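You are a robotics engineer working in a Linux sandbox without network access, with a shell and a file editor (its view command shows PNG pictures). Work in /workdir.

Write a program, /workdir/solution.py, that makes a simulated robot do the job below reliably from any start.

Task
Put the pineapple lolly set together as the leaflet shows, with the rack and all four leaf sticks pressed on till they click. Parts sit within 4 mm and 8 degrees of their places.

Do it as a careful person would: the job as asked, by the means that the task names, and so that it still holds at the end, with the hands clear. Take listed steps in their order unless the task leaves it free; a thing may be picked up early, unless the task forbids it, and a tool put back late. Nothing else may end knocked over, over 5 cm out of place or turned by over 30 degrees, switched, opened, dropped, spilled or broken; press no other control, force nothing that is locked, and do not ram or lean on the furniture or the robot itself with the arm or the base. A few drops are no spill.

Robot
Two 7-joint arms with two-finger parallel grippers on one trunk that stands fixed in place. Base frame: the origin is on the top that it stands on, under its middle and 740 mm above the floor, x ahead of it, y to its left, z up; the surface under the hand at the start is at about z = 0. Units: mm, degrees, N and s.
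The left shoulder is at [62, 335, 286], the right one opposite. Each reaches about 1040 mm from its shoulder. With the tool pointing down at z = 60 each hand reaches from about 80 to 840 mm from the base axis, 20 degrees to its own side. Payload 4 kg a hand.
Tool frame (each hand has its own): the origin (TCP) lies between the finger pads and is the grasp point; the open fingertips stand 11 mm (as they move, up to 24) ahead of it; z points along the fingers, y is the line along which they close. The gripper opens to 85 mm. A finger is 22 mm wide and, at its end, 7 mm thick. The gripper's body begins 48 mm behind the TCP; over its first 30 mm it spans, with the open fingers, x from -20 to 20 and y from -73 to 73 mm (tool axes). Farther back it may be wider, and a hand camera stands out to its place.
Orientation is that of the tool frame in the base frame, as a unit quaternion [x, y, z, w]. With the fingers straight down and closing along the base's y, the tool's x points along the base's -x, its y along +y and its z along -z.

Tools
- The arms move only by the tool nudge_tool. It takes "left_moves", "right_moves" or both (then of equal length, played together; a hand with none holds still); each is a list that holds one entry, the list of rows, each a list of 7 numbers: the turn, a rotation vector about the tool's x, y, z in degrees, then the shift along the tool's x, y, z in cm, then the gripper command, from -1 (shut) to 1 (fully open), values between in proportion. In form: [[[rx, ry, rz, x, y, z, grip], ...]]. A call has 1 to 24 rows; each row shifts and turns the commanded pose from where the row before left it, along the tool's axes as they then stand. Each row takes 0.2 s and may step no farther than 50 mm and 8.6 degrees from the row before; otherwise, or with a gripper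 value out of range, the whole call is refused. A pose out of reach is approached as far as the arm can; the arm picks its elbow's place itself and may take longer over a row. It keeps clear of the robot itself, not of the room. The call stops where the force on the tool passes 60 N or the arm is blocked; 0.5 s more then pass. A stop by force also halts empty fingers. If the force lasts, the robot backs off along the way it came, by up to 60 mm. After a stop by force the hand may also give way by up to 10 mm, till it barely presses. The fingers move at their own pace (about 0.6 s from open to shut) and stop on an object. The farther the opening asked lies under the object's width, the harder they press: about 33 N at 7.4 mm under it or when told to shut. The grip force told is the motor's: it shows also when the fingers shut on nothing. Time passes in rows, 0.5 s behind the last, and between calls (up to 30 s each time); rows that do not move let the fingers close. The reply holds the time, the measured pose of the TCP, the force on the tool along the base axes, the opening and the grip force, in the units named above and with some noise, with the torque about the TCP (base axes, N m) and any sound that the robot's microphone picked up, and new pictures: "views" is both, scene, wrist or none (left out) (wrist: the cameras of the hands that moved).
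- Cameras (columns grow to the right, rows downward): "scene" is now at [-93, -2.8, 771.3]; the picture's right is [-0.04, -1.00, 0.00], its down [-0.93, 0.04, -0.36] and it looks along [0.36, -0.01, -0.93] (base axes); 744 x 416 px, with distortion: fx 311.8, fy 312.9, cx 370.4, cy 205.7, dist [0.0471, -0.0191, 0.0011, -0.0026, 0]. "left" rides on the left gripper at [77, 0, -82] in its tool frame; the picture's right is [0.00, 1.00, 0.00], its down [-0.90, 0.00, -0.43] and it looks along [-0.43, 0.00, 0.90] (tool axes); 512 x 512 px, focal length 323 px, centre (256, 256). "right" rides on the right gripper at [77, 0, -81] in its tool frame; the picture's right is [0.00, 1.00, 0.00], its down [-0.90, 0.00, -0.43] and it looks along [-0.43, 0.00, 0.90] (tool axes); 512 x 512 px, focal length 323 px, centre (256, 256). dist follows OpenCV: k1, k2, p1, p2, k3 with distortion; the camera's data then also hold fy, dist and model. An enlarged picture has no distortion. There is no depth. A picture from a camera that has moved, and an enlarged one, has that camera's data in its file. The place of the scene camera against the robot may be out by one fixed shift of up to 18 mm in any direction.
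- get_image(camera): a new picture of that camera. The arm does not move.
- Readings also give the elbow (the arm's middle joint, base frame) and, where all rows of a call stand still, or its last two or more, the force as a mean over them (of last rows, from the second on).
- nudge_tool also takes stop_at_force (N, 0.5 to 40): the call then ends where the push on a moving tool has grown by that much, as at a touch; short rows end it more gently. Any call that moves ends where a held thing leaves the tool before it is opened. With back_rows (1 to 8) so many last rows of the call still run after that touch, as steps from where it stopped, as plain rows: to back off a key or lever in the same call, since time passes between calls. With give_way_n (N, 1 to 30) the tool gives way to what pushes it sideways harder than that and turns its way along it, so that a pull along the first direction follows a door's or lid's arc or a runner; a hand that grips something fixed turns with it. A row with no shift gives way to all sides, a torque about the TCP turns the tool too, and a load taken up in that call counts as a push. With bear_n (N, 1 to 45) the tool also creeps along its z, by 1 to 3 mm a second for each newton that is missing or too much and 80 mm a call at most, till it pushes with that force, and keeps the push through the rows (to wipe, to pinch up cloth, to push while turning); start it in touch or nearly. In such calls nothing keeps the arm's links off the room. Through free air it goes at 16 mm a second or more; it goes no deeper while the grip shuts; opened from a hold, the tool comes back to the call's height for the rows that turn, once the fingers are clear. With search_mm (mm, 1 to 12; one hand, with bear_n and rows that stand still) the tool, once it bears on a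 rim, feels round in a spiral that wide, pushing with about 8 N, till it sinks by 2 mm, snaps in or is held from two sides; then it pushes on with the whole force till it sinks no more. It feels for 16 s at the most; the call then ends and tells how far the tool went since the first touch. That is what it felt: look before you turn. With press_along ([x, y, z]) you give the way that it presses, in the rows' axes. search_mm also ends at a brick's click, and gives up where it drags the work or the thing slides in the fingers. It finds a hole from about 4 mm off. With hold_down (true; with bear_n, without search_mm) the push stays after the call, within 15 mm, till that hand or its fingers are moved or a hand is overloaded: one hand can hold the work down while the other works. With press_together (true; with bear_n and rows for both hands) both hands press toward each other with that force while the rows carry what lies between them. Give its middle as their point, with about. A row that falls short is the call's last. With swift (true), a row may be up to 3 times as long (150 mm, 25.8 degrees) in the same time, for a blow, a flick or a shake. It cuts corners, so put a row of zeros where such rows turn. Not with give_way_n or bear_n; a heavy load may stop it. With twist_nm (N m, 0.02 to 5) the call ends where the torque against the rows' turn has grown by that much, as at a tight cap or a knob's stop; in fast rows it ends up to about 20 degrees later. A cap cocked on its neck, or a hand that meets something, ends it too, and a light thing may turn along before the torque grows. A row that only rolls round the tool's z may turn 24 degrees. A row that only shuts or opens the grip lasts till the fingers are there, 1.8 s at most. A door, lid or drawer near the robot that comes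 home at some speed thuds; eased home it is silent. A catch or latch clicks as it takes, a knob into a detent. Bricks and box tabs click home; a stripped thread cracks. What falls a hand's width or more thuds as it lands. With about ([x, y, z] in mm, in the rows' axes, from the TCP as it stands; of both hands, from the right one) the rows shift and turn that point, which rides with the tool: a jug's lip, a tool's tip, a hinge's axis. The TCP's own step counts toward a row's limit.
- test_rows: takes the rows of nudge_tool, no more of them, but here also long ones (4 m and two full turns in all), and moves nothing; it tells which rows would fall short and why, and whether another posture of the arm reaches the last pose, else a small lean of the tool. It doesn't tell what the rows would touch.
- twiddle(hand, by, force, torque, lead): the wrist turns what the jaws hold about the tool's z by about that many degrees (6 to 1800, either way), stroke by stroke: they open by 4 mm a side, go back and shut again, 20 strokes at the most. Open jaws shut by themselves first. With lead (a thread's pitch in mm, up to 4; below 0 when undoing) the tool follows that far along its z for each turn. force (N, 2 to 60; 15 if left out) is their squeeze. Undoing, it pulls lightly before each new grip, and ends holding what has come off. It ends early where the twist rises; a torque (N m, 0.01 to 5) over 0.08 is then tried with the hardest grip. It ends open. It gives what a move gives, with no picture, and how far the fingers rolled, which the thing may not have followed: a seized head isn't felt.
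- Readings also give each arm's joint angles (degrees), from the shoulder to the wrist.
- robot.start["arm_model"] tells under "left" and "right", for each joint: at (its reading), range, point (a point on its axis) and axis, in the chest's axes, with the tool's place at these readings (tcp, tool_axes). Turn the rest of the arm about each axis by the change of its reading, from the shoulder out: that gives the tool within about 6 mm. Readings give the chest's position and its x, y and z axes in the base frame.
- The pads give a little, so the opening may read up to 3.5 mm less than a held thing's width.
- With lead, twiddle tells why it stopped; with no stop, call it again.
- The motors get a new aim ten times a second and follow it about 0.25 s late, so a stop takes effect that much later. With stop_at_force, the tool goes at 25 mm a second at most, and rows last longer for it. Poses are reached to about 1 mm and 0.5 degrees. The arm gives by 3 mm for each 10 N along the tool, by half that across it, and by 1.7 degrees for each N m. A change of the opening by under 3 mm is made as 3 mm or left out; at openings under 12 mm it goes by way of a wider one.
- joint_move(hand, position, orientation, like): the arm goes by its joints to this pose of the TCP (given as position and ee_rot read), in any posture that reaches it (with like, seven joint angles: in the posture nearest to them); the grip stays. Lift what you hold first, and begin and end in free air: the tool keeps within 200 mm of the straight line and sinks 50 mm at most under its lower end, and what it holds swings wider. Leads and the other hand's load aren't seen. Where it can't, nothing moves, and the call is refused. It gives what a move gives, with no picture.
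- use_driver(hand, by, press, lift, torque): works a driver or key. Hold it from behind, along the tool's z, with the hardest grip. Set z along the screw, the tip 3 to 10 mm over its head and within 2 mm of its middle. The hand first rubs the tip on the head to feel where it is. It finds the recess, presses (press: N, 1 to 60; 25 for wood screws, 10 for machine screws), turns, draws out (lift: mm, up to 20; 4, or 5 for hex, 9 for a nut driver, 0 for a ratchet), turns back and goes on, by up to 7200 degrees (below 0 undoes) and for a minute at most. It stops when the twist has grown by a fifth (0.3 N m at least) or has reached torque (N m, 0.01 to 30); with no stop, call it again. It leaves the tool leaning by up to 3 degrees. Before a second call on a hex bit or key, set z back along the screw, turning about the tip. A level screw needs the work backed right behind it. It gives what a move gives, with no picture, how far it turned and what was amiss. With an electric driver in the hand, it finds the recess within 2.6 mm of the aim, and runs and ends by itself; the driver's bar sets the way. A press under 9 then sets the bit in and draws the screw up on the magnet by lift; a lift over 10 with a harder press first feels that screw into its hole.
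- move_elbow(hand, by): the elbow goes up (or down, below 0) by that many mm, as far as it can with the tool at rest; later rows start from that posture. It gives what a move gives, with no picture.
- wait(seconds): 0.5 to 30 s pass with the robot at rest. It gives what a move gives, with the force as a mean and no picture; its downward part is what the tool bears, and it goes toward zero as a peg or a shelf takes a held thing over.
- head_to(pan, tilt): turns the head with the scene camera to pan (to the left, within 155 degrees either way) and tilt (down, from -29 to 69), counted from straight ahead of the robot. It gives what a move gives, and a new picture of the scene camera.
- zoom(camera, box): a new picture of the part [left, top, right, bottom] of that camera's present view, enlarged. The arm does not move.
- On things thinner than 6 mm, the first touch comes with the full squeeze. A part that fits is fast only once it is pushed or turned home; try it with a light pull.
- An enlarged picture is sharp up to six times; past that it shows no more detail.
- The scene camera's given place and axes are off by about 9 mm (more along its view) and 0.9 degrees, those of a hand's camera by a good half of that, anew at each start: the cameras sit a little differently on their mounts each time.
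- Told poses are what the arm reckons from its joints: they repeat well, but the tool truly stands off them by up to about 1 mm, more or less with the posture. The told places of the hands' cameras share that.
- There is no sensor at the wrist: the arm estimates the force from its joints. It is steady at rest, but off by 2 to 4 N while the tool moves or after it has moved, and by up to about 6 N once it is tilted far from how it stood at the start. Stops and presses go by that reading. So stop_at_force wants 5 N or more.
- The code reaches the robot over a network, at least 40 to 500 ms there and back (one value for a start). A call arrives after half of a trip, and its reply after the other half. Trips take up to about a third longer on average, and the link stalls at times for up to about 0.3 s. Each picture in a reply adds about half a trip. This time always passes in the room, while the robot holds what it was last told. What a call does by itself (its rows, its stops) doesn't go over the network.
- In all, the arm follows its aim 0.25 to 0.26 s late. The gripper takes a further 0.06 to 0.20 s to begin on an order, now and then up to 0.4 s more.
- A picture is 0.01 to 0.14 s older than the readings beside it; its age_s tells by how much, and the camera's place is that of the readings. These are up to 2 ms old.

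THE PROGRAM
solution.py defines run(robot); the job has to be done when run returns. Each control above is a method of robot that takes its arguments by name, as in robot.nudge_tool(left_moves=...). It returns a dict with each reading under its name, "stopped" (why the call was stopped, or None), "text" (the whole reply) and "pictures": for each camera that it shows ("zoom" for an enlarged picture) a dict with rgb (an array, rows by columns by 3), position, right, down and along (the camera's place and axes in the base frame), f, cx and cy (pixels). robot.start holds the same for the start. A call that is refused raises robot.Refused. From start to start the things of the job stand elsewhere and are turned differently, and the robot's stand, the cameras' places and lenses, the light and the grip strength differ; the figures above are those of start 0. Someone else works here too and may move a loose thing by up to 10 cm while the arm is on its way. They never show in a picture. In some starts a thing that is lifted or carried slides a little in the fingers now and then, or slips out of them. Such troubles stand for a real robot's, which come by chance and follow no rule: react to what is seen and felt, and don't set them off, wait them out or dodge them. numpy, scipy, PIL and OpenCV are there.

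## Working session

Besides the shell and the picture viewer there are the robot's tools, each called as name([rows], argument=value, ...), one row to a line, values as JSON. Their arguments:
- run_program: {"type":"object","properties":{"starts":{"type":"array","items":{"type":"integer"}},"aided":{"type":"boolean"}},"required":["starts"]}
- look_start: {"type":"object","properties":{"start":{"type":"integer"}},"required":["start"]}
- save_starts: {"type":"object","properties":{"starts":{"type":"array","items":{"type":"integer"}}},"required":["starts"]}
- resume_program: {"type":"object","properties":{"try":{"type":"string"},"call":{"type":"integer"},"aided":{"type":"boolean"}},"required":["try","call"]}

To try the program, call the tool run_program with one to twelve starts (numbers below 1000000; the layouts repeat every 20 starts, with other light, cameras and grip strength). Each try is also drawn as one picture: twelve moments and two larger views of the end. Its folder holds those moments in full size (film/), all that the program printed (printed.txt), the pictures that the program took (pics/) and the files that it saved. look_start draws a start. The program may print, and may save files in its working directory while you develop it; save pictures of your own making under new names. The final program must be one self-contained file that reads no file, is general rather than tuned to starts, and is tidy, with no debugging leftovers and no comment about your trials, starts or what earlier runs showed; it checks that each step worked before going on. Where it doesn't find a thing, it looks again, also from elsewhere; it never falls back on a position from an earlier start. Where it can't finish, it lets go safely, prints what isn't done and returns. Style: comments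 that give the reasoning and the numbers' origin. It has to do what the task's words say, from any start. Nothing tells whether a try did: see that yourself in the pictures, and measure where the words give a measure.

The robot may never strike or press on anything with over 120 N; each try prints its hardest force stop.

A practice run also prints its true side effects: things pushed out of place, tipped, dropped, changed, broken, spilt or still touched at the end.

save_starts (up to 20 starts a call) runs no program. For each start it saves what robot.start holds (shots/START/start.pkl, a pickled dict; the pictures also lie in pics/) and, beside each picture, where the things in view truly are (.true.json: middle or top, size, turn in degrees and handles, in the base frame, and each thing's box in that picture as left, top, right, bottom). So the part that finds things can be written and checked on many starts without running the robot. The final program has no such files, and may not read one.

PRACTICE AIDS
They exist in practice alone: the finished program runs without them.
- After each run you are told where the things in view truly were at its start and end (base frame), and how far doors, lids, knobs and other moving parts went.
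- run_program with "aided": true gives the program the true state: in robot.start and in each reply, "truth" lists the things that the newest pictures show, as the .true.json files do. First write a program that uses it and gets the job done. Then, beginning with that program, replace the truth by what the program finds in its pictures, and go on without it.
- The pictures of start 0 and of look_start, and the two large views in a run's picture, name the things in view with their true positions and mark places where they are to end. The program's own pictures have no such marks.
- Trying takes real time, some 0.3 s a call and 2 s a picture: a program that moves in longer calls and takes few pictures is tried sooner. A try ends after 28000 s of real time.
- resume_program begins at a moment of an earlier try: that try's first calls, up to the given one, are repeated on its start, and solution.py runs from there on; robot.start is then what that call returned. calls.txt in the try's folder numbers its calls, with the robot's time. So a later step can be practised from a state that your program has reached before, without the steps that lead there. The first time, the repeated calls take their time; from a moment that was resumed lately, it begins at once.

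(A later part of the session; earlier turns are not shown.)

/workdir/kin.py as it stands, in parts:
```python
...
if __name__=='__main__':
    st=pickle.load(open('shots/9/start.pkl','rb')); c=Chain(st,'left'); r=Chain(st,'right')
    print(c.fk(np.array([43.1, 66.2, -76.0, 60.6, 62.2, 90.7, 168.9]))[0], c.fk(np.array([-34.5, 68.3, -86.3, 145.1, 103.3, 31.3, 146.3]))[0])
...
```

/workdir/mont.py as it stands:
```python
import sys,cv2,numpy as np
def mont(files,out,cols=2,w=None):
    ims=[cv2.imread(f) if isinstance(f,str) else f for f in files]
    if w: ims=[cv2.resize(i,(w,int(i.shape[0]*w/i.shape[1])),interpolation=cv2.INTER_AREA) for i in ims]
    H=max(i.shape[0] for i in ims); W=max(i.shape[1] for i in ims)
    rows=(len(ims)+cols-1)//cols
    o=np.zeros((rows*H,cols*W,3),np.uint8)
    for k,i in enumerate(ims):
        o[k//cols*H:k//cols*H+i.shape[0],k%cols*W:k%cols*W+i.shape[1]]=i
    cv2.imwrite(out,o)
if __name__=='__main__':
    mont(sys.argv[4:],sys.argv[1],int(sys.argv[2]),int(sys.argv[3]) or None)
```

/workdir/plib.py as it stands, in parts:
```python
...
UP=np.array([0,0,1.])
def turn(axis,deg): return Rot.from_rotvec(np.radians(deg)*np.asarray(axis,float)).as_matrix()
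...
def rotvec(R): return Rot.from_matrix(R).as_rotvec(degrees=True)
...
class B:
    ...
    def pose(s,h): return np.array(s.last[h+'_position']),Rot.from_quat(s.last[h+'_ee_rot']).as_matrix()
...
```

```bash
cd /workdir && cat src/d_job.py src/z_dev.py build.py
```

```text
# ---------------------------------------------------------------- the job

OPEN = {'rack': 50.0, 'mould': 60.0, 'stick': 48.0}  # the jaws as they come down round a part
LEANS = {'rack': (0, 10, 20, 28), 'mould': (0, 15, 25, 33, 40), 'stick': (0, 10, 20, 28)}
ENTRY = {'rack': PEG_TOP - SHOULDER_TOP, 'mould': SEATED['rack'] - FOOT_TOP, 'stick': 7.0}  # first touch to seat


def grasp(kind, part, lean):
    """The tool's pose that takes a part: jaws along the part's y axis, leaning about it."""
    tip = fingertip(GRIP_WIDTH[kind]) * np.cos(np.radians(lean)) + 11 * abs(np.sin(np.radians(lean)))
    # The tips stop 2 short of the rack's disc or the cap's dome, and 20 below a mould's rim, which is 11 over the rack.
    height = tip + {'rack': 2.0, 'mould': -20.0, 'stick': CAP_DOME + 1.5}[kind]
    return part @ frame(height * Z, pointing_down(0, lean))


def view_pose(point, axes, distance, row=0.0):
    """The tool's pose with these axes that has `point` at that distance from the camera, `row` degrees above its axis."""
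    pitch = np.radians(25.5 - row)  # the camera sits at (77, 0, -82) and looks 25.5 degrees toward the fingers
    return frame(point - axes @ (np.array([77, 0, -82]) + distance * np.array([-np.sin(pitch), 0, np.cos(pitch)])), axes)


class Job:
    def __init__(self, robot):
        self.robot = robot
        self.hands = {side: Hand(robot, side) for side in ('left', 'right')}
        self.stand = self.leaflet = None
        self.head_shift = np.zeros(3)  # what the head camera's places need to agree with the wrist camera's
        self.loose = {'rack': [], 'mould': [], 'stick': []}
        self.holders = []
        self.rack_on = False
        self.slots = [None] * 4  # what each hole has got: None, 'mould' or 'stick'

    # ---- room to move

    def slot_place(self, slot):
        return carry(self.stand, HOLES[slot])[:2]

    def obstacles(self, but=None):
        """Everything on the table as upright cylinders (x, y, radius, top), except what stands at `but`."""
        things = [(*self.stand[:2, 3], STAND_RADIUS, SEATED['rack'] if self.rack_on else FOOT_TOP)]
        things += [(*place, HOLDER_RADIUS, HOLDER_TOP) for place in self.holders]
        parts = [(kind, place, WAITING[kind]) for kind, places in self.loose.items() for place in places]
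        parts += [(kind, self.slot_place(slot), SEATED[kind]) for slot, kind in enumerate(self.slots) if kind]
        parts.append(('hub', self.stand[:2, 3], PEG_TOP))
        for kind, place, height in parts:
            if but is None or np.linalg.norm(place - but[:2]) > 15:
                shapes = {'rack': [(RACK_RADIUS, 0), (HUB_RADIUS, HUB_HEIGHT)], 'mould': [(RIM_RADIUS, 0)],
                          'stick': [(CAP_RADIUS, CAP_DOME), (CROWN_RADIUS, CROWN_HEIGHT)], 'hub': [(HUB_RADIUS, 0)]}[kind]
                things += [(*place, radius, height + top) for radius, top in shapes]
        # The robot's own mast and the columns that carry its shoulders.
        things += [(0, 0, 60, 900)] + [(*hand.chain.points[0, :2], 50, 330) for hand in self.hands.values()]
        return np.array(things)

    def clearance(self, points, but=None):
        things = self.obstacles(but)
        beside = np.linalg.norm(points[:, None, :2] - things[:, :2], axis=2) - things[:, 2]
        gap = np.maximum(beside, points[:, 2:] - things[:, 3]).min()
        local = carry(inverse(self.leaflet), points)
        sheet = np.maximum.reduce([local @ unit(np.array([-LEAFLET_TOP, 0, LEAFLET_DEPTH])) - 10,
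                                   abs(local[:, 1]) - LEAFLET_HALF - 15])
        return min(gap, sheet.min())

    def yaws(self, hand, place):
        """Tool yaws at a place, the easiest for the wrist first."""
        return [hand.chain.heading(place) + hand.chain.sign * off for off in (45, 60, 30, 75, 90, 18, 105, 120, 135, 150, 165)]

    def hands_for(self, place):
        return sorted(self.hands.values(), key=lambda hand: -hand.chain.sign * (place[1] - self.stand[1, 3]))

    def other(self, hand):
        return self.hands['right' if hand.side == 'left' else 'left']

    def park(self, hand):
        """Out of the other hand's way and the head's view. The right hand stays near its shoulder's line: a wall is close."""
        if hand.parked:
            return
        middle = 0.0 if self.stand is None else self.stand[1, 3]
        side = max(middle + 390, 400) if hand.side == 'left' else np.clip(middle - 380, -400, -325)
        hand.rise()
        hand.swing(frame([360, side, PARK_HEIGHT], pointing_down(hand.chain.heading([360, side]) + 45 * hand.chain.sign)))
        hand.parked = True

    # ---- finding things

    def survey(self):
        """With the arms aside, find the stand, the leaflet and the loose parts with the head camera."""
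        for hand in sorted(self.hands.values(), key=lambda hand: hand.pose[2, 3]):
            self.park(hand)
        data = self.robot.head_to(pan=8, tilt=63)['pictures']['scene']
        wide = Picture(data)
        middle = wide.project(np.array([290.0, 50.0, 30.0]))
        half = wide.size * 0.29  # some 1200 by 650 of the table, which is nearly all of it
        box = [int(value) for value in (*(middle - half).clip(0), *np.minimum(middle + half, wide.size))]
        picture = Picture(self.robot.zoom(camera='scene', box=box)['pictures']['zoom'])
        picture.pose = shifted(picture.pose, self.head_shift)
        self.leaflet = find_leaflet(picture)
        kind = 'rack' if self.rack_on else 'stand'
        places = round_places(picture, kind, np.array([290.0, 50.0]), 330, SEATED.get(kind, FOOT_TOP), step=2.5)
        if places and (self.stand is None or np.linalg.norm(places[0] - self.stand[:2, 3]) > 20):
            self.stand = upright(places[0], FOOT_TOP, 0 if self.stand is None else yaw_of(self.stand))
        if self.stand is None:
            raise Trouble('the stand is not in sight')
        for kind in self.loose:
            height = WAITING[kind] + {'rack': 0, 'mould': -30, 'stick': 8}[kind]
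            places = [picture.at_height(patch.mean(0), height)[:2] for patch in colour_patches(picture, kind, self.leaflet)]
            self.loose[kind] = [place for place in places if np.linalg.norm(place - self.stand[:2, 3]) > STAND_RADIUS + 5]
        self.holders = self.holders or list(self.loose['stick'])
        note('survey', self.stand, self.leaflet, self.loose)

    def go_to_see(self, hand, point, distance, row=12.0, lean=0.0, yaws=None):
        """Bring the camera over a point, with the hand above everything on the table."""
        for extra in (0, 40, 80):
            for yaw in yaws or self.yaws(hand, point):
                pose = view_pose(point, pointing_down(yaw, lean), distance + extra, row)
                pose[2, 3] = max(pose[2, 3], TALLEST + 40)
                if self.clearance(carry(pose, hand_shape(85))) > 15 and hand.chain.posture(pose) is not None:
                    self.park(self.other(hand))
                    hand.rise(min(pose[2, 3], TRAVEL_HEIGHT))
                    hand.swing(pose)
                    return True
        return False

    def calibrate(self, hand, place, height):
        """Find how the wrist camera sits on its mount, from views of the rack with the hand turned, raised and leant."""
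        views, rack = [], None
        for off, distance, row, lean in ((35, 240, 8, 0), (35, 310, 8, 0), (100, 250, 12, 0), (165, 260, 8, 0), (45, 250, 12, 22)):
            yaws = [hand.chain.heading(place) + hand.chain.sign * (off + more) for more in (0, 20, -20, 40)]
            if not self.go_to_see(hand, np.append(place, height), distance, row, lean, yaws):
                continue
            picture = hand.look()
            places = round_places(picture, 'rack', place, 50 if views else 130, height)
            if not places:
                raise Trouble('the rack is not where it was seen')
            guess = upright(places[0], height, rack_yaw(picture, places[0], height))
            if views:
                guess = upright(places[0], height, yaw_of(rack) + wrapped(yaw_of(guess) - yaw_of(rack), 90))
            pose, support = fit([picture], 'rack', guess, (10, 10, 15, 2, 2, 10), reaches=(8, 6, 4, 2, 1))
            note('calibrate', pose, support)
            if support > 0.4:
                views.append((picture, find_edges(picture, 'rack', pose, 1.0, False)))
                rack = upright(pose[:2, 3], height, yaw_of(pose))
                place = rack[:2, 3]
        if len(views) < 4:
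            raise Trouble('too few clear views of the rack')
        mount, rack, left_over = fit_mount(views, rack)
        note('mount', hand.side, mount, rack, left_over)
        if left_over > 1.2:  # pixels
            raise Trouble('the rack did not keep still between the views')
        hand.mount = mount
        return rack

    def measure_stand(self, hand):
        """The bare stand's place and the turn of its peg, from two sides that must agree."""
        seen = []
        for off in (40, 95, 150, 65):
            yaws = [hand.chain.heading(self.stand[:2, 3]) + hand.chain.sign * (off + more) for more in (0, 15, -15)]
            if not self.go_to_see(hand, np.append(self.stand[:2, 3], 50), 205, 2, yaws=yaws):
                continue
            picture = hand.look()
            found = find_standing(picture, 'stand', self.stand[:2, 3], 120, FOOT_TOP)
            if not found:
                raise Trouble('the stand is not where it was seen')
            place = found[0][:2, 3]
            yaw, lead = peg_yaw(hand.closer(picture, np.append(place, 57), 50), place)
            note('peg', found[0], yaw, lead)
            self.stand = upright(place, FOOT_TOP, yaw)
            for earlier in seen:
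                difference = wrapped(yaw_of(earlier) - yaw, 90)
                if abs(difference) < 2.5 and apart(earlier, self.stand)[0] < 3:
                    self.stand = upright(place, FOOT_TOP, yaw + difference / 2)
                    return
            seen.append(self.stand)
        raise Trouble('the turn of the peg is not clear')

    # ---- taking a part

    def seat(self, kind, slot):
        return np.append(self.stand[:2, 3] if kind == 'rack' else self.slot_place(slot), SEATED[kind])

    def look_pose(self, kind, held, target):
        """Where the hand waits with its part above the other things, and its camera sees the seat past that part."""
        pose = shifted(target @ inverse(held), (self.carry_height(kind) - target[2, 3]) * Z)
        # A held rack fills the picture from 25 degrees above its axis down, a mould or stick from about the axis.
        point, row = {'rack': (np.append(self.stand[:2, 3], PEG_TOP), 30), 'stick': (target[:3, 3], 9),
                      'mould': (np.append(self.stand[:2, 3], SEATED['rack']), 17)}[kind]
        near, far = (view_pose(point, pose[:3, :3], distance, row)[:3, 3] for distance in (0, 1))
        return frame(near + (far - near) * (pose[2, 3] - near[2]) / (far - near)[2], pose[:3, :3])

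    def carry_height(self, kind):
        """The height of a part's origin that takes its lower end over what stands on the table."""
        return BELOW[kind] + (TALLEST if 'stick' in self.slots else WAITING['stick'] + CROWN_HEIGHT) + 15

    def plan_place(self, hand, kind, held, slot):
        """The part's pose in its seat, turned so that the arm reaches it and the fingers find room; or None."""
        seat, shape = self.seat(kind, slot), hand_shape(GRIP_WIDTH[kind] + 12)
        yaws = self.yaws(hand, seat)
        if kind == 'rack':
            twist = yaw_of(inverse(held))
            yaws = [yaw - twist + wrapped(yaw_of(self.stand) - yaw + twist, 90) for yaw in yaws]
        for room in (5, 1):
            for yaw in yaws:
                target = frame(seat, turn(Z, yaw))
                poses = [target @ inverse(held), self.look_pose(kind, held, target)]
                load = carry(poses[1] @ held, {'rack': RACK_RADIUS}.get(kind, CAP_RADIUS) * spokes(12) - BELOW[kind] * Z)
                if (self.clearance(carry(poses[0], shape), but=seat) > room
                        and self.clearance(np.vstack([carry(poses[1], shape), load])) > room
                        and all(hand.chain.posture(pose) is not None for pose in poses)):
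                    return target
        return None

    def plan_grasp(self, kind, part, slot):
        """The hand, the part's frame and the lean for taking it: the least lean that reaches both it and its seat."""
        shape = hand_shape(OPEN[kind])
        for room in (10, 3):
            for hand in self.hands_for(part[:2, 3]):
                for lean in LEANS[kind]:
                    for yaw in self.yaws(hand, part[:2, 3]):
                        pose = grasp(kind, frame(part[:3, 3], turn(Z, yaw)), lean)
                        if (self.clearance(carry(pose, shape), but=part[:2, 3]) > room
                                and hand.chain.posture(pose) is not None
                                and hand.chain.posture(shifted(pose, 100 * Z)) is not None):
                            held = inverse(pose) @ (part if kind == 'rack' else frame(part[:3, 3], turn(Z, yaw)))
                            if self.plan_place(hand, kind, held, slot) is not None:
                                return hand, yaw, lean
                            if kind != 'rack':
                                break
        raise Trouble(f'no hand can take the {kind} at {part[:2, 3].round()}')

    def see_standing(self, hand, kind, near, reach):
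        found = find_standing(hand.look(), kind, near, reach, WAITING[kind])
        found = [pose for pose in found if np.linalg.norm(pose[:2, 3] - self.stand[:2, 3]) > STAND_RADIUS]
        if not found:
            raise Trouble(f'the {kind} is not where it was seen')
        return found[0]

    def take(self, kind, index, slot):
        """Pick up a loose part. Returns the hand and the part's pose in the tool frame."""
        part = upright(self.loose[kind][index], WAITING[kind])
        plan = None
        for _ in range(4):
            # A first look from high up: the head's places are out by up to 30, and the part may have been moved.
            hand, yaw, lean = self.plan_grasp(kind, part, slot)
            above = grasp(kind, upright(part[:2, 3], WAITING[kind], yaw), lean)
            above[2, 3] = max(above[2, 3] + 80, TALLEST + 40)
            if plan and plan[0] is hand and apart(plan[1], above)[0] < 40 and apart(plan[1], above)[1] < 30:
                break
            self.park(self.other(hand))
            hand.rise(above[2, 3])
            hand.swing(above)
            plan = hand, above
            part = self.see_standing(hand, kind, part[:2, 3], 120)
            self.loose[kind][index] = part[:2, 3]
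        hand.opening = OPEN[kind]
        for _ in range(3):
            # The last look, with the tips just over the part.
            pose = grasp(kind, frame(part[:3, 3], turn(Z, yaw)), lean)
            hand.move(shifted(pose, (ABOVE[kind] + 32 - (pose[2, 3] - part[2, 3])) * Z))
            earlier, part = part, self.see_standing(hand, kind, part[:2, 3], 25)
            if apart(earlier, part)[0] < 3:
                break
        taken = frame(part[:3, 3], turn(Z, yaw))
        pose = grasp(kind, taken, lean)
        stopped, _ = hand.advance(pose, 5, force=7)
        if stopped and hand.pose[2, 3] > pose[2, 3] + 3:
            raise Trouble(f'the fingers met something on their way down to the {kind}')
        hand.grip(0)
        self.check_hold(hand, kind)
        del self.loose[kind][index]
        return hand, inverse(hand.pose) @ (part if kind == 'rack' else taken)

    def check_hold(self, hand, kind):
        if abs(hand.width - GRIP_WIDTH[kind]) > 7:
            raise Trouble(f'the {kind} is not in the fingers (they read {hand.width:.0f} mm)')

    def see_held(self, hand, kind, held, picture):
        """How the part sits in the fingers now. It can slide along the pads and swivel between them."""
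        self.check_hold(hand, kind)
        best = None, 0.0
        for slide, swivel in ((0, 0), (-6, 0), (-12, 0), (0, -12), (0, 12), (-8, -20), (-8, 20)):
            guess = stepped(hand.pose @ held, [0, 0, slide, 0, swivel, 0])
            slack = (6, 6, 6, 8, 8, 8) if kind == 'rack' else (6, 2, 6, 1, 10, 0.01)
            pose, support = fit([picture], kind, guess, slack, reaches=(6, 4, 2.5, 1.5, 1), whole=True)
            note('held', kind, inverse(hand.pose) @ pose, pose, support)
            if support > best[1]:
                best = pose, support
            if best[1] > 0.45:
                break
        if best[1] < 0.2:
            raise Trouble(f'the {kind} is not to be made out in the fingers')
        return inverse(hand.pose) @ best[0]

    # ---- putting it in

    def see_set(self, picture, reach=110):
        """Bring the stand's pose up to date from the rack on it."""
        found = find_standing(picture, 'rack', self.stand[:2, 3], reach, SEATED['rack'])
        if not found:
            pose, support = fit([picture], 'rack', upright(self.stand[:2, 3], SEATED['rack'], yaw_of(self.stand)), RACK_FLAT)
            note('set', pose, support)
            if support < 0.2:
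                raise Trouble('the set is not where it was')
            found = [pose]
        self.stand = upright(found[0][:2, 3], FOOT_TOP, yaw_of(self.stand) + wrapped(yaw_of(found[0]) - yaw_of(self.stand), 90))
        return found[0]

    def see_seat(self, hand, kind, slot, picture):
        """Where the part's origin has to go, from this picture."""
        if kind == 'rack':
            pose, support = fit([picture], 'stand', self.stand, STANDING)
            note('seat', pose, support, peg_yaw(hand.closer(picture, np.append(pose[:2, 3], 57), 50), pose[:2, 3]))
            if support < 0.2 or apart(pose, self.stand)[0] > 3:
                raise Trouble('the stand is not where it was')
            self.stand = upright(pose[:2, 3], FOOT_TOP, yaw_of(self.stand))
            return self.seat(kind, slot)
        self.see_set(picture)
        if kind == 'mould':
            return self.seat(kind, slot)
        found = find_standing(picture, 'mould', self.slot_place(slot), 10, SEATED['mould'])
        if not found:
            raise Trouble('the mould for the stick is not open to view')
        return np.append(found[0][:2, 3], SEATED[kind])

    def put(self, hand, kind, held, slot):
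        part = hand.pose @ held
        hand.move(shifted(hand.aim, (self.carry_height(kind) - part[2, 3]) * Z), step=20)
        target = self.plan_place(hand, kind, held, slot)
        if target is None:
            raise Trouble(f'the {hand.side} hand does not reach the seat of the {kind}')
        hand.move(self.look_pose(kind, held, target))
        picture = hand.look()
        held = self.see_held(hand, kind, held, picture)
        target[:3, 3] = self.see_seat(hand, kind, slot, picture)
        hand.move(shifted(target, (self.carry_height(kind) - target[2, 3]) * Z) @ inverse(held))
        hover = shifted(target, (ENTRY[kind] + 8 + (MOULD_LENGTH - ENTRY[kind] if kind == 'mould' else 0)) * Z)
        for _ in range(3):
            hand.move(hover @ inverse(held), step=20, within=0.8)
            held = self.see_held(hand, kind, held, hand.look())
            distance, angle = apart(hand.pose @ held, hover)
            note('hover', distance, angle)
            if distance < 1.2 and angle < 2:
                break
        home = target @ inverse(held)
        if kind == 'mould':
            hand.advance(shifted(home, 6 * Z), 5, force=6)
            hand.advance(shifted(home, -3 * Z), 1.5, force=5)
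            left = (hand.pose @ held)[2, 3] - target[2, 3]
            note('left', left)
            if left > 4:
                raise Trouble('the mould did not go down into its hole')
        else:
            _, clicked = hand.advance(shifted(home, 4 * Z), 3, force=6)
            for force in (8, 13, 18):
                if clicked:
                    break
                _, clicked = hand.advance(shifted(home, -8 * Z), 1, force=force)
            note('left', (hand.pose @ held)[2, 3] - target[2, 3], clicked)
            if not clicked:
                raise Trouble(f'the {kind} did not click')
        hand.grip(GRIP_WIDTH[kind] + 13)
        hand.rise()

    # ---- the whole

    def run(self):
        self.survey()
        left, right = self.hands['left'], self.hands['right']
        rough = self.stand[:2, 3].copy()
        rack = self.calibrate(left, self.loose['rack'][0], WAITING['rack'])
        self.measure_stand(left)
        self.head_shift[:2] = (self.stand[:2, 3] - rough + rack[:2, 3] - self.loose['rack'][0]) / 2
        self.leaflet = shifted(self.leaflet, self.head_shift)
        self.holders = [place + self.head_shift[:2] for place in self.holders]
        self.loose = {kind: [place + self.head_shift[:2] for place in places] for kind, places in self.loose.items()}
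        hand, held = self.take('rack', 0, None)
        self.put(hand, 'rack', held, None)
        self.rack_on = True
        self.calibrate(right, self.stand[:2, 3], SEATED['rack'])
        order = sorted(range(4), key=lambda slot: -self.slot_place(slot)[1])
        for kind in ('mould', 'stick'):
            for slot in order:
                places = self.loose[kind]
                index = max(range(len(places)), key=lambda i: places[i][1])
                hand, held = self.take(kind, index, slot)
                self.put(hand, kind, held, slot)
                self.slots[slot] = kind
        for hand in self.hands.values():
            self.park(hand)


def run(robot):
    Job(robot).run()


# ---- development only
import time as _time
np.set_printoptions(precision=2, suppress=True, linewidth=250)
_S = {'truth': None, 'n': 0}
def _fmt(a):
    if isinstance(a, np.ndarray) and a.shape == (4, 4): return f"<{a[:3,3]} y{yaw_of(a):.1f} t{tilt_of(a):.1f}>"
    if isinstance(a, (float, np.floating)): return f"{a:.2f}"
    if isinstance(a, dict): return ' '.join(f"{k}:{_fmt(v)}" for k, v in a.items())
    if isinstance(a, (list, tuple)): return '[' + ' '.join(_fmt(v) for v in a) + ']'
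    return str(a)
def note(*a):
    extra = ''
    poses = [p for p in a if isinstance(p, np.ndarray) and p.shape == (4, 4)]
    if _S['truth'] and poses and a[0] in ('held', 'standing', 'peg', 'seat', 'mount', 'lying'):
        name = {'rack': 'lolly rack', 'mould': 'lolly mould', 'stick': 'leaf stick'}.get(a[1] if isinstance(a[1], str) else '', 'lolly rack' if a[0] == 'mount' else 'lolly stand')
        c = [t for t in _S['truth'] if t['name'] == name]
        if c:
            mid = carry(poses[-1], {'lolly rack': 7, 'lolly mould': -36, 'leaf stick': -10.5, 'lolly stand': 26.5}[name] * Z)
            t = min(c, key=lambda t: np.linalg.norm(mid - t['centre']))
            extra = f"ERR {(mid - t['centre']).round(1)} true yaw {wrapped(t['yaw'], 90)} tilt {t['tilt']}"
    print(f"#{_S['n']}", *[_fmt(x) for x in a], extra)
def note_reply(hand):
    r = hand.reply; s = hand.side
    extra = [t[:90] for t in r['text'].split('\n') if not t.startswith(('left_', 'right_', 'clock', 'chest', 'head', 'left joints', 'right joints', 'stops so'))]
    print(f"  .{_S['n']} {s[0]} t{r['clock']} {r[s+'_position']} y{yaw_of(hand.pose):.0f} q{np.round(r[s+'_joint angles']).astype(int).tolist()} e{np.round(r[s+'_elbow']).astype(int).tolist()} F{r[s+'_force']} w{r[s+'_width']}", *extra)
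class _Spy:
    def __init__(s, robot): s._r = robot; s.start = robot.start; s.Refused = robot.Refused
    def __getattr__(s, name):
        def call(**kw):
            _S['n'] += 1
            r = getattr(s._r, name)(**kw)
            if r.get('truth') and r.get('pictures'): _S['truth'] = r['truth']
            r.pop('truth', None)
            return r
        return call
_run = run
def run(robot):
    t = _time.time()
    try: _run(_Spy(robot))
    finally:
        log = f'real {_time.time() - t:.0f} s cpu {_time.process_time():.0f}'; print(log)
import sys,re
src=''.join(open(f'/workdir/src/{f}.py').read() for f in ('a_head','b_vision','c_arm','d_job'))
if 'final' in sys.argv:
    src=re.sub(r'^ *note(_reply)?\(.*\n','',src,flags=re.M)
else:
    src+=open('/workdir/src/z_dev.py').read()
    for f in sys.argv[1:]: src+=open(f).read()
compile(src,'s','exec'); open('/workdir/solution.py','w').write(src)
```

```bash
cd /workdir && cat runs/010_start9/printed.txt | cut -c1-260; cat runs/010_start9/calls.txt | cut -c1-160
```

```text
  .1 r t2.8 [394.9, -356.0, 253.6] y-20 q[-33, 25, -49, 97, 22, 84, 136] e[203, -430, 669] F[-0.4, 0.7, -0.9] w85.1
  .2 r t5.7 [359.9, -380.4, 260.1] y-54 q[-17, 3, -7, 113, 0, 64, 136] e[79, -341, 706] F[-0.5, 0.3, 0.8] w85.1
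  .3 l t8.6 [451.2, 218.2, 306.6] y20 q[7, 15, -14, 90, 5, 76, 139] e[166, 323, 693] F[-2.6, 0.6, 0.2] w85.1
  .4 l t10.6 [360.2, 400.1, 260.3] y57 q[-13, 3, 0, 112, 0, 64, 136] e[83, 341, 706] F[-0.4, 0.1, 1.8] w85.1
#6 survey <[282.5 -17.5   8.5] y0.0 t0.0> <[453. -41.   0.] y2.0 t0.0> rack:[[309.66 193.95]] mould:[[181.84 247.01] [180.28 154.62] [ 190.62 -208.97] [ 190.68 -301.89]] stick:[[ 369.35 -189.6 ] [ 369.83 -311.98] [ 288.5  -189.39] [ 290.36 -311.81]] 
  .7 l t15.2 [314.1, 193.8, 165.2] y5 q[22, 10, -7, 126, 2, 44, 144] e[129, 309, 700] F[-2.0, -0.6, -0.7] w85.1
#8 calibrate <[305.76 210.66  18.97] y13.0 t1.1> 0.93 
  .9 l t16.8 [314.4, 194.3, 200.2] y6 q[21, 6, -8, 122, 1, 52, 145] e[102, 320, 704] F[-0.4, 0.6, 0.4] w85.1
  .10 l t18.0 [289.6, 208.8, 222.8] y8 q[20, 0, -8, 124, 0, 56, 145] e[60, 336, 707] F[-1.6, 0.4, -0.3] w85.1
#11 calibrate <[305.83 209.85  18.77] y12.9 t1.1> 0.96 
  .12 l t22.4 [311.0, 227.7, 170.3] y73 q[20, 7, -2, 128, 1, 45, 84] e[109, 318, 704] F[-1.4, -1.4, 1.2] w85.1
#13 calibrate <[313.07 212.25  19.14] y12.9 t1.2> 0.92 
  .14 l t23.7 [310.7, 227.7, 175.4] y73 q[20, 6, -2, 128, 1, 46, 84] e[105, 319, 704] F[-1.3, -1.9, 0.7] w85.1
  .15 l t28.1 [314.5, 211.4, 175.1] y139 q[23, 8, -2, 126, 0, 46, 16] e[113, 313, 703] F[-1.9, 0.6, 0.3] w85.1
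#16 calibrate <[314.97 219.42  19.14] y13.0 t1.0> 0.85 
  .17 l t36.6 [387.3, 246.8, 164.8] y21 q[3, 28, -4, 102, -8, 70, 157] e[261, 326, 656] F[-1.4, -1.1, 1.2] w85.1
#18 calibrate <[310.57 211.39  19.73] y13.2 t0.8> 0.89 
#18 mount left [ 2.92 -2.12  9.13 -0.3   0.74  0.06] <[308.29 217.07  10.39] y13.2 t0.0> 0.42 ERR [0.3 0.1 1.4] true yaw 13.0 tilt 0
  .19 l t40.3 [278.0, -15.9, 165.2] y-18 q[54, 23, -4, 106, 2, 51, 139] e[161, 198, 672] F[-1.4, -0.6, 0.2] w85.1
#20 standing stand <[273.94   6.61   9.76] y-0.0 t0.0> 1.00 ERR [-0.1 -0.4  1.3] true yaw -4.0 tilt 0
#21 peg <[273.94   6.61   9.76] y-0.0 t0.0> 83.80 1.48 ERR [-0.1 -0.4  1.3] true yaw -4.0 tilt 0
  .22 l t45.0 [269.8, 3.2, 165.2] y38 q[56, 21, -2, 110, 1, 50, 84] e[148, 209, 679] F[-2.6, -0.1, -0.5] w85.1
#23 standing stand <[273.94   6.21   9.44] y-0.0 t0.0> 1.00 ERR [-0.1 -0.8  0.9] true yaw -4.0 tilt 0
#24 peg <[273.94   6.21   9.44] y-0.0 t0.0> 85.47 1.89 ERR [-0.1 -0.8  0.9] true yaw -4.0 tilt 0
  .25 l t49.6 [304.8, 217.8, 164.8] y19 q[20, 8, -5, 129, 1, 44, 135] e[114, 316, 703] F[-0.4, -0.1, 0.4] w85.1
#26 standing rack <[308.21 217.19  10.21] y13.2 t0.0> 0.92 ERR [0.2 0.2 1.2] true yaw 13.0 tilt 0
  .27 l t51.5 [307.7, 217.0, 60.9] y19 q[21, 25, -4, 137, 5, 19, 132] e[225, 271, 668] F[-0.7, 0.2, 0.4] w50.5
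#28 standing rack <[308.38 216.72  10.38] y13.3 t0.0> 0.79 ERR [ 0.4 -0.3  1.4] true yaw 13.0 tilt 0
  .29 l t53.9 [307.8, 216.9, 35.7] y19 q[22, 30, -2, 138, 6, 13, 130] e[254, 256, 652] F[-1.0, -1.4, 0.7] w50.5
  .30 l t55.5 [308.2, 216.9, 35.9] y19 q[22, 30, -3, 138, 6, 13, 130] e[253, 257, 652] F[-0.9, -1.5, 0.0] w25.5
  .31 l t57.4 [307.8, 217.0, 152.4] y19 q[17, 10, -8, 130, 2, 40, 134] e[128, 315, 701] F[-0.1, 0.3, -0.8] w25.5
  .32 l t59.9 [364.5, 6.7, 152.2] y1 q[37, 29, -14, 100, 9, 52, 125] e[226, 213, 654] F[-1.0, 1.3, -0.5] w25.5
#33 held rack <[ 0.67  0.71 25.4 ] y6.2 t179.7> <[363.88   7.45 126.8 ] y-5.5 t0.2> 0.74 ERR [-0.1 -0.5  1.8] true yaw -6.0 tilt 0
#34 seat <[274.26   6.06   9.52] y84.6 t0.0> 0.53 [81.46 2.08] ERR [ 0.3 -0.9  1. ] true yaw -4.0 tilt 0
  .35 l t62.2 [274.5, 5.6, 152.3] y1 q[45, 23, -15, 110, 8, 48, 115] e[179, 218, 674] F[-2.6, -0.9, -0.1] w25.5
  .36 l t63.5 [275.2, 5.2, 107.8] y1 q[46, 28, -14, 113, 10, 40, 113] e[200, 193, 658] F[-1.4, -0.8, -0.2] w25.5
#37 held rack <[ 0.63  0.63 25.1 ] y6.3 t179.7> <[274.61   5.87  82.7 ] y-5.5 t0.2> 0.73 ERR [-0.4 -0.1  1.7] true yaw -6.0 tilt 0
#37 hover 0.50 0.28 
  .38 l t65.8 [275.2, 5.4, 100.0] y1 q[46, 29, -14, 114, 11, 39, 112] e[204, 188, 655] F[-1.8, 0.5, 0.4] w25.5 stopped in row 5 (left hand): the force on the tool changed by as much as was asked; the c
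  .39 l t67.7 [275.3, 5.3, 100.2] y1 q[46, 29, -14, 114, 11, 39, 112] e[204, 188, 655] F[-1.6, 0.4, 0.7] w25.5 stopped in row 6 (left hand): the force on the tool changed by as much as was asked; the c
  .40 l t69.9 [275.3, 5.4, 100.1] y1 q[46, 29, -14, 114, 11, 38, 112] e[204, 189, 655] F[-2.0, 0.2, 0.7] w25.5 stopped in row 7 (left hand): the force on the tool changed by as much as was asked; the c
  .41 l t72.7 [275.2, 5.3, 99.9] y1 q[46, 29, -14, 114, 11, 38, 112] e[205, 189, 655] F[-2.6, 0.2, 0.9] w25.5 stopped in row 10 (left hand): the force on the tool changed by as much as was asked; the 
#41 left 25.80 False 
real 28 s cpu 2
Traceback (most recent call last):
  File "solution.py", line 1066, in run
    try: _run(_Spy(robot))
         ~~~~^^^^^^^^^^^^^
  File "solution.py", line 1025, in run
    Job(robot).run()
    ~~~~~~~~~~~~~~^^
  File "solution.py", line 1009, in run
    self.put(hand, 'rack', held, None)
    ~~~~~~~~^^^^^^^^^^^^^^^^^^^^^^^^^^
  File "solution.py", line 992, in put
    raise Trouble(f'the {kind} did not click')
<run_path>.Trouble: the rack did not click
1 2.8 s joint_move
2 5.7 s joint_move
3 8.6 s joint_move
4 10.6 s joint_move
5 12.0 s head_to
6 12.4 s zoom
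7 15.2 s joint_move
8 15.5 s get_image
9 16.8 s nudge_tool
10 18.0 s joint_move
11 18.2 s get_image
12 22.4 s joint_move
13 22.6 s get_image
14 23.7 s nudge_tool
15 28.1 s joint_move
16 28.4 s get_image
17 36.6 s joint_move
18 36.8 s get_image
19 40.3 s joint_move
20 40.5 s get_image
21 40.9 s zoom
22 45.0 s joint_move
23 45.2 s get_image
24 45.6 s zoom
25 49.6 s joint_move
26 49.8 s get_image
27 51.5 s nudge_tool
28 51.7 s get_image
29 53.9 s nudge_tool
30 55.5 s nudge_tool
31 57.4 s nudge_tool
32 59.9 s nudge_tool
33 60.1 s get_image
34 60.5 s zoom
35 62.2 s nudge_tool
36 63.5 s nudge_tool
37 64.0 s get_image
38 65.8 s nudge_tool
39 67.7 s nudge_tool
40 69.9 s nudge_tool
41 72.7 s nudge_tool
```

```bash
cd /workdir && cat plib.py; cat t_vis.py | head -60; ls runs runs/010_start9 runs/010_start9/pics; cat runs/010_start9/pics/*zoom*.json | head -40; cat shots/9/pics/*scene*.true.json | head -c 1500
```

```text
import numpy as np, pickle
from scipy.spatial.transform import Rotation as Rot
from scipy.optimize import least_squares
UP=np.array([0,0,1.])
def turn(axis,deg): return Rot.from_rotvec(np.radians(deg)*np.asarray(axis,float)).as_matrix()
def tool(yaw=0,lean=0):
    return turn(UP,yaw)@turn([0,1,0],lean)@np.diag([-1.,1,-1])
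def rotvec(R): return Rot.from_matrix(R).as_rotvec(degrees=True)
class Chain:
    def __init__(s,start,side):
        m=start['arm_model'][side]; o=np.array(start['chest position'])
        s.at=np.array(m['at']); s.range=np.array(m['range']); s.point=np.array(m['point'])+o; s.axis=np.array(m['axis']); s.axis/=np.linalg.norm(s.axis,axis=1)[:,None]
        s.tcp=np.array(m['tcp'])+o; s.R=Rot.from_matrix(np.array(m['tool_axes']).T).as_matrix(); s.sign=1 if side=='left' else -1
    def fk(s,q):
        Rs=Rot.from_rotvec(s.axis*np.radians(q-s.at)[:,None]).as_matrix()
        R=np.eye(3); t=np.zeros(3); pts=[]; ax=[]
        for Ri,p,a in zip(Rs,s.point,s.axis):
            pts.append(R@p+t); ax.append(R@a); t=t+R@(p-Ri@p); R=R@Ri
        return R@s.tcp+t,R@s.R,np.array(pts),np.array(ax)
    def ik(s,p,R,j3=-10):
        w=np.array(p)-310*R[:,2]-s.point[1]; az=np.degrees(np.arctan2(w[1],w[0])); yaw=np.degrees(np.arctan2(-R[0,1],R[1,1]))
        q=np.array([-s.sign*az,25,j3,110,0,50,180-(s.sign*(yaw-az))%360])
        free=[0,1,3,4,5,6]
        for _ in range(40):
            p1,R1,pts,ax=s.fk(q)
            e=np.r_[p-p1,200*np.radians(rotvec(R@R1.T))]
            if np.linalg.norm(e)<.05: break
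            J=np.vstack([np.cross(ax,p1-pts).T,200*ax.T])[:,free]
            d=np.degrees(np.linalg.solve(J.T@J+25*np.eye(6),J.T@e)); q[free]+=d*min(1,20/abs(d).max())
        else: return None
        return (q+180)%360-180
class B:
    def __init__(s,robot):
        s.r=robot; s.last=robot.start; s.g={'left':1,'right':1}; s.log=[]; s.ch={h:Chain(robot.start,h) for h in s.g}; s.truth=robot.start.get('truth')
    def pose(s,h): return np.array(s.last[h+'_position']),Rot.from_quat(s.last[h+'_ee_rot']).as_matrix()
    def rows(s,h,p,R,step=30,n=None):
        p0,R0=s.pose(h); p=np.array(p,float); rv=rotvec(R0.T@R)
        n=n or max(1,int(np.ceil(max(np.linalg.norm(p-p0)/step,np.linalg.norm(rv)/8))))
        return [[float(x) for x in (*(rv/n),*((R0@turn(rv,i/n)).T@(p-p0)/n/10),s.g[h])] for i in range(n)]
    def rep(s,tag,h,p=None,R=None):
        p1,R1=s.pose(h); l=s.last
        extra=[t for t in l['text'].split('\n') if not t.startswith(('left_','right_','clock','chest','head','left joints','right joints'))]
        print(tag,h,'t',l['clock'],p1,'' if p is None else ('err',np.round(p1-p,1),np.round(rotvec(R1@R.T),2)),l['stopped'],np.round(l[h+'_joint angles']).astype(int),'F',l[h+'_force'],'w',l[h+'_width'],l[h+'_grasp_force'],extra)
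    def go(s,h,p,R=None,step=30,**kw):
        R=s.pose(h)[1] if R is None else R
        rows=s.rows(h,p,R,step)
        for i in range(0,len(rows),24):
            s.last=s.r.nudge_tool(**{h+'_moves':[rows[i:i+24]]},**kw)
            if s.last['stopped']: break
        s.rep('go',h,np.array(p),R)
    def still(s,h,n=2,**kw):
        s.last=s.r.nudge_tool(**{h+'_moves':[[[0,0,0,0,0,0,s.g[h]]]*n]},**kw); s.rep('still',h)
    def jm(s,h,p,R,j3=-15):
        q=s.ch[h].ik(np.array(p,float),R,j3)
        s.last=s.r.joint_move(hand=h,position=[float(x) for x in p],orientation=[float(x) for x in Rot.from_matrix(R).as_quat()],like=[float(x) for x in q])
        s.rep('jm '+str(np.round(q).astype(int)),h,np.array(p),R)
    def grip(s,h,w):
        s.g[h]=w/42.5-1; s.still(h,1)
    def pic(s,h,box=None,tag=''):
        r=s.r.get_image(camera=h) if box is None else s.r.zoom(camera=h,box=box)
        pc=r['pictures'][h if box is None else 'zoom']; s.truth=r.get('truth')
        s.log.append(dict(tag=tag,h=h,pic=pc,pose=s.pose(h) if h!='scene' else None,truth=r.get('truth'),box=box))
        return r
    def find(s,name): return [t for t in s.truth if t['name']==name]
    def show(s,name): print('   TRUE',[(t['centre'],t['yaw'],t['tilt']) for t in s.find(name)])
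    def save(s): pickle.dump(s.log,open('log.pkl','wb'))
import sys,pickle,time,json,glob
def note(*a): pass
exec(open('/workdir/src/a_head.py').read()+open('/workdir/src/b_vision.py').read())
np.set_printoptions(precision=2,suppress=True,linewidth=200)
def show(p): return f"{p[:3,3]} yaw {yaw_of(p):.1f} tilt {tilt_of(p):.1f}"
if __name__=='__main__':
    c=np.load('tmp/cal9.npy'); mount=np.r_[c[3:6],-c[:3]]
    L=pickle.load(open('runs/003_start9/log.pkl','rb'))
    for i in (0,2,4):
        t=time.time(); P=Picture(L[i]['pic'],mount); s=find_standing(P,'stand',np.array([280,0]),60,FOOT_TOP)[0]; print(show(s),time.time()-t)
        t=time.time(); print(peg_yaw(Picture(L[i+1]['pic'],mount),s[:2,3]),time.time()-t)
    P=Picture(L[6]['pic'],mount); print([show(p) for p in find_standing(P,'rack',np.array([300,200]),60,9)])
    L=pickle.load(open('runs/007_start9/log.pkl','rb'))
    for i,l in enumerate(L[:13]):
        P=Picture(l['pic'],mount); T=frame(*l['pose'])
        if i in (0,4,10): print(i,'rack',[show(p) for p in find_standing(P,'rack',np.array([274,7]),30,49)])
        if i in (1,7): print(i,[show(p) for p in find_standing(P,'mould',T[:2,3],120,76)])
        if i in (2,3,4,5,8,9,10,11):
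            g=frame(T[:3,3]-[0,0,1],turn(Z,yaw_of(T))); p,s=fit([P],'mould',g,(8,2,8,3,15,.01),whole=True); print(i,show(p),round(s,2),(inverse(T)@p)[:3,3],[(t['centre'],t['tilt']) for t in l['truth'] if t['name']=='lolly mould' and np.hypot(*(t['centre'][:2]-T[:2,3]))<9])
runs:
002_start9
003_start9
004_start9
005_start9
006_start9
007_start9
008_start9
010_start9

runs/010_start9:
calls.txt
film
film.png
pics
printed.txt
solution.py

runs/010_start9/pics:
000_left.json
000_left.png
000_right.json
000_right.png
000_scene.json
000_scene.png
006_scene.json
006_scene.png
007_zoom.json
007_zoom.png
009_left.json
009_left.png
013_left.json
013_left.png
015_left.json
015_left.png
019_left.json
019_left.png
022_left.json
022_left.png
024_left.json
024_left.png
025_zoom.json
025_zoom.png
028_left.json
028_left.png
029_zoom.json
029_zoom.png
031_left.json
031_left.png
034_left.json
034_left.png
040_left.json
040_left.png
041_zoom.json
041_zoom.png
045_left.json
045_left.png
{"position": [-83.7, 10.7, 778.5], "right": [0.1395, -0.9902, 0.0], "down": [-0.8825, -0.1243, -0.4536], "along": [0.4492, 0.0633, -0.8912], "f": 515.7, "cx": 363.9, "cy": 207.3, "age_s": 0.039}{"position": [205.3, 8.6, 247.5], "right": [0.3096, 0.9509, -0.0022], "down": [0.8609, -0.2793, 0.4252], "along": [0.4037, -0.1336, -0.9051], "f": 1924.1, "cx": 119.1, "cy": 464.4, "age_s": 0.031}{"position": [209.0, -43.5, 246.9], "right": [-0.6118, 0.791, 0.0024], "down": [0.7144, 0.5512, 0.4313], "along": [0.3397, 0.2656, -0.9022], "f": 1924.1, "cx": 321.5, "cy": 327.4, "age_s": 0.017}{"position": [287.5, 6.5, 234.5], "right": [-0.0137, 0.9999, 0.001], "down": [0.9027, 0.0119, 0.4302], "along": [0.4302, 0.0069, -0.9028], "f": 1504.3, "cx": 311.9, "cy": 1163.6, "age_s": 0.025}{"time_s": 0.0, "things": [{"name": "lolly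 stand", "centre": [274.0, 7.0, 35.0], "size": [152.0, 152.0, 70.0], "yaw": -94.0, "tilt": 0, "foot_top_z": [0.0, 70.0], "box": [400, 163, 455, 214]}, {"name": "lolly mould", "centre": [178.0, 267.0, 40.0], "size": [42.0, 42.0, 72.0], "yaw": -92.0, "tilt": 0, "foot_top_z": [4.0, 76.0], "box": [316, 173, 334, 197]}, {"name": "lolly mould", "centre": [174.0, 177.0, 40.0], "size": [42.0, 42.0, 72.0], "yaw": -92.0, "tilt": 0, "foot_top_z": [4.0, 76.0], "box": [348, 185, 366, 207]}, {"name": "lolly mould", "centre": [180.0, -177.0, 40.0], "size": [42.0, 42.0, 72.0], "yaw": -90.0, "tilt": 0, "foot_top_z": [4.0, 76.0], "box": [480, 224, 507, 246]}, {"name": "lolly mould", "centre": [179.0, -267.0, 40.0], "size": [42.0, 42.0, 72.0], "yaw": -90.0, "tilt": 0, "foot_top_z": [4.0, 76.0], "box": [516, 235, 546, 258]}, {"name": "lolly rack", "centre": [308.0, 217.0, 16.0], "size": [150.0, 150.0, 24.0], "yaw": -77.0, "tilt": 0, "foot_top_z": [4.0, 28.0], "box": [334, 135, 386, 181]}, {"name": "leaf stick", "centre": [360.0, -163.0, 56.0], "size": [46.0, 46.0, 95.0], "yaw": -90.0, "tilt": 0, "foot_top_z": [8.0, 103.0], "box": [493, 157, 513, 177]}, {"name": "leaf stick", "centre": [359.0, -283.0, 56.0], "size": [46.0, 46.0, 95.0], "yaw": -90.0, "tilt": 0, "foot_top_z": [8.0, 103.0], "box": [540, 171, 563, 190]}, {"name": "leaf stick", "centre": [282.0, -163.0, 56.0], "size": [46.0, 46.0, 95.0], "yaw": -90.0, "tilt": 0, "foot_top_z": [8.0, 103.0], "bo
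```

```bash
cd /workdir && python3 mont.py tmp/m.jpg 2 520 runs/010_start9/pics/025_zoom.png runs/010_start9/pics/029_zoom.png runs/010_start9/pics/041_zoom.png runs/010_start9/pics/045_left.png
```

```text
(no output)
```

View /workdir/tmp/m.jpg

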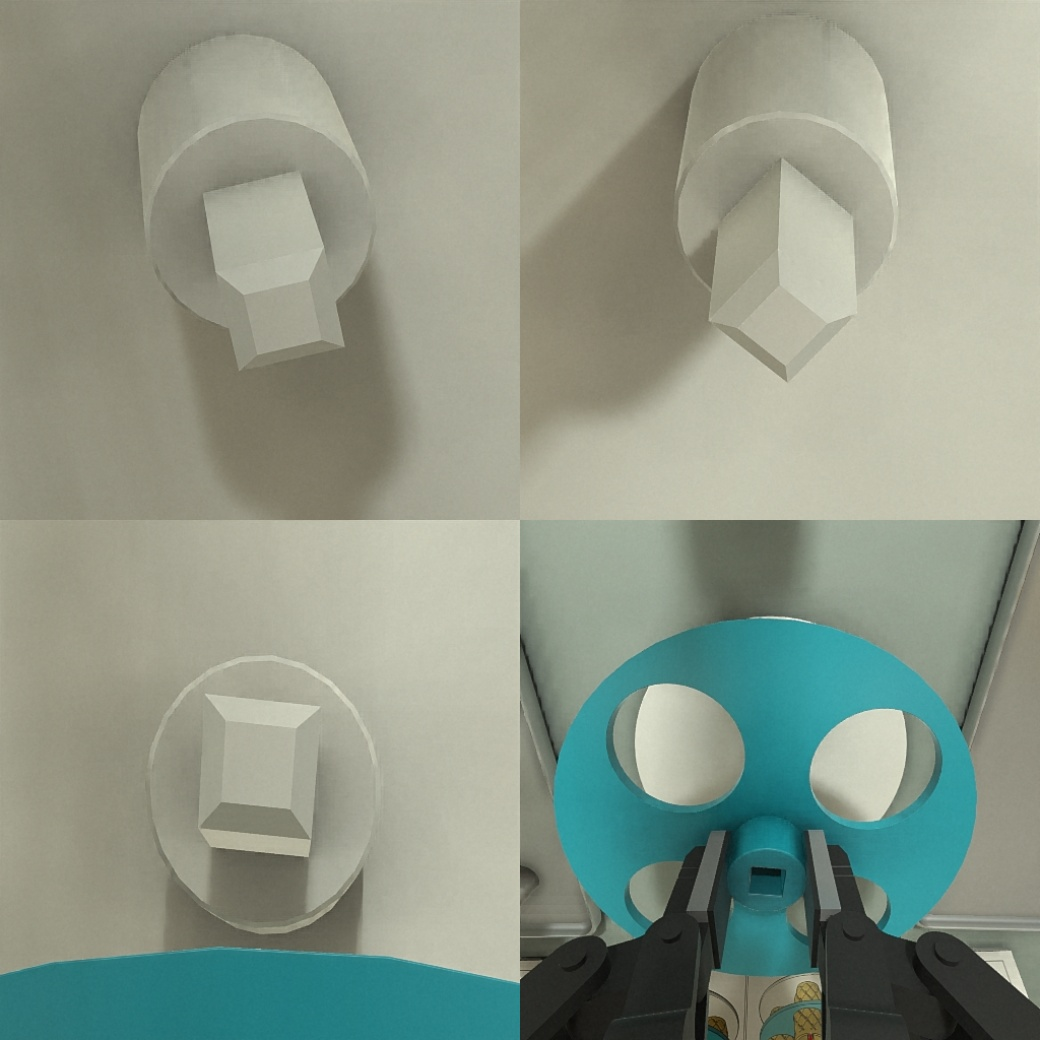

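```bash
cd /workdir && python3 - <<'E'
import pickle,json
s=pickle.load(open('shots/9/start.pkl','rb'))
open('tmp/model9.py','w').write('MODEL9='+repr(s['arm_model'])+'\n')
E
cat > tmp/probe.py <<'E'
def run(robot):
    robot.start['arm_model']=MODEL9
    b=B(robot); b.g['left']=-1
    h='left'
    p0,R0=b.pose(h)
    cmd=[p0.copy(),R0.copy()]
    def go(p,R,step=5,**kw):
        p0,R0=cmd; p=np.array(p,float); rv=rotvec(R0.T@R)
        n=max(1,int(np.ceil(max(np.linalg.norm(p-p0)/step,np.linalg.norm(rv)/8))))
        rows=[[float(x) for x in (*(rv/n),*((R0@turn(rv,i/n)).T@(p-p0)/n/10),-1)] for i in range(n)]
        b.last=robot.nudge_tool(left_moves=[rows],**kw)
        cmd[:]=b.pose(h) if b.last['stopped'] else (p,R)
    def attempt(x,y,dy):
        R=turn(UP,dy)@R0
        go([x,y,105],R)
        for _ in range(3):
            e=np.array([x,y,105])-b.pose(h)[0]
            if np.linalg.norm(e[:2])<.3: break
            go(cmd[0]+e*[1,1,0],R); cmd[0]=np.array([x,y,105.])
        s=b.pose(h)[0]
        go([x,y,92],R,1,stop_at_force=6)
        p,R1=b.pose(h)
        print('try',x,y,dy,'from',s,'end',p,'dyaw %.1f'%rotvec(R1@R0.T)[2],'F',b.last['left_force'],'IN' if p[2]<96 else '','snap' in b.last['text'])
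        go([cmd[0][0],cmd[0][1],105],R)
    def truth():
        r=robot.get_image(camera='scene'); print([(t['name'],t['centre'],t['yaw'],t['tilt']) for t in r['truth'] if t['name'] in('lolly stand','lolly rack')])
    truth()
    for dy in (1.5,0,3,-1.5,4.5,-3,6):
        attempt(274.4,6.4,dy)
    truth()
    for x,y in ((275.2,6.4),(273.6,6.4),(274.4,7.2),(274.4,5.6),(276,6.4),(272.8,6.4),(274.4,8),(274.4,4.8),(277,6.4),(274.4,4)):
        attempt(x,y,1.5)
    truth()
E
cat plib.py tmp/model9.py tmp/probe.py > solution.py
```

```text
(no output)
```

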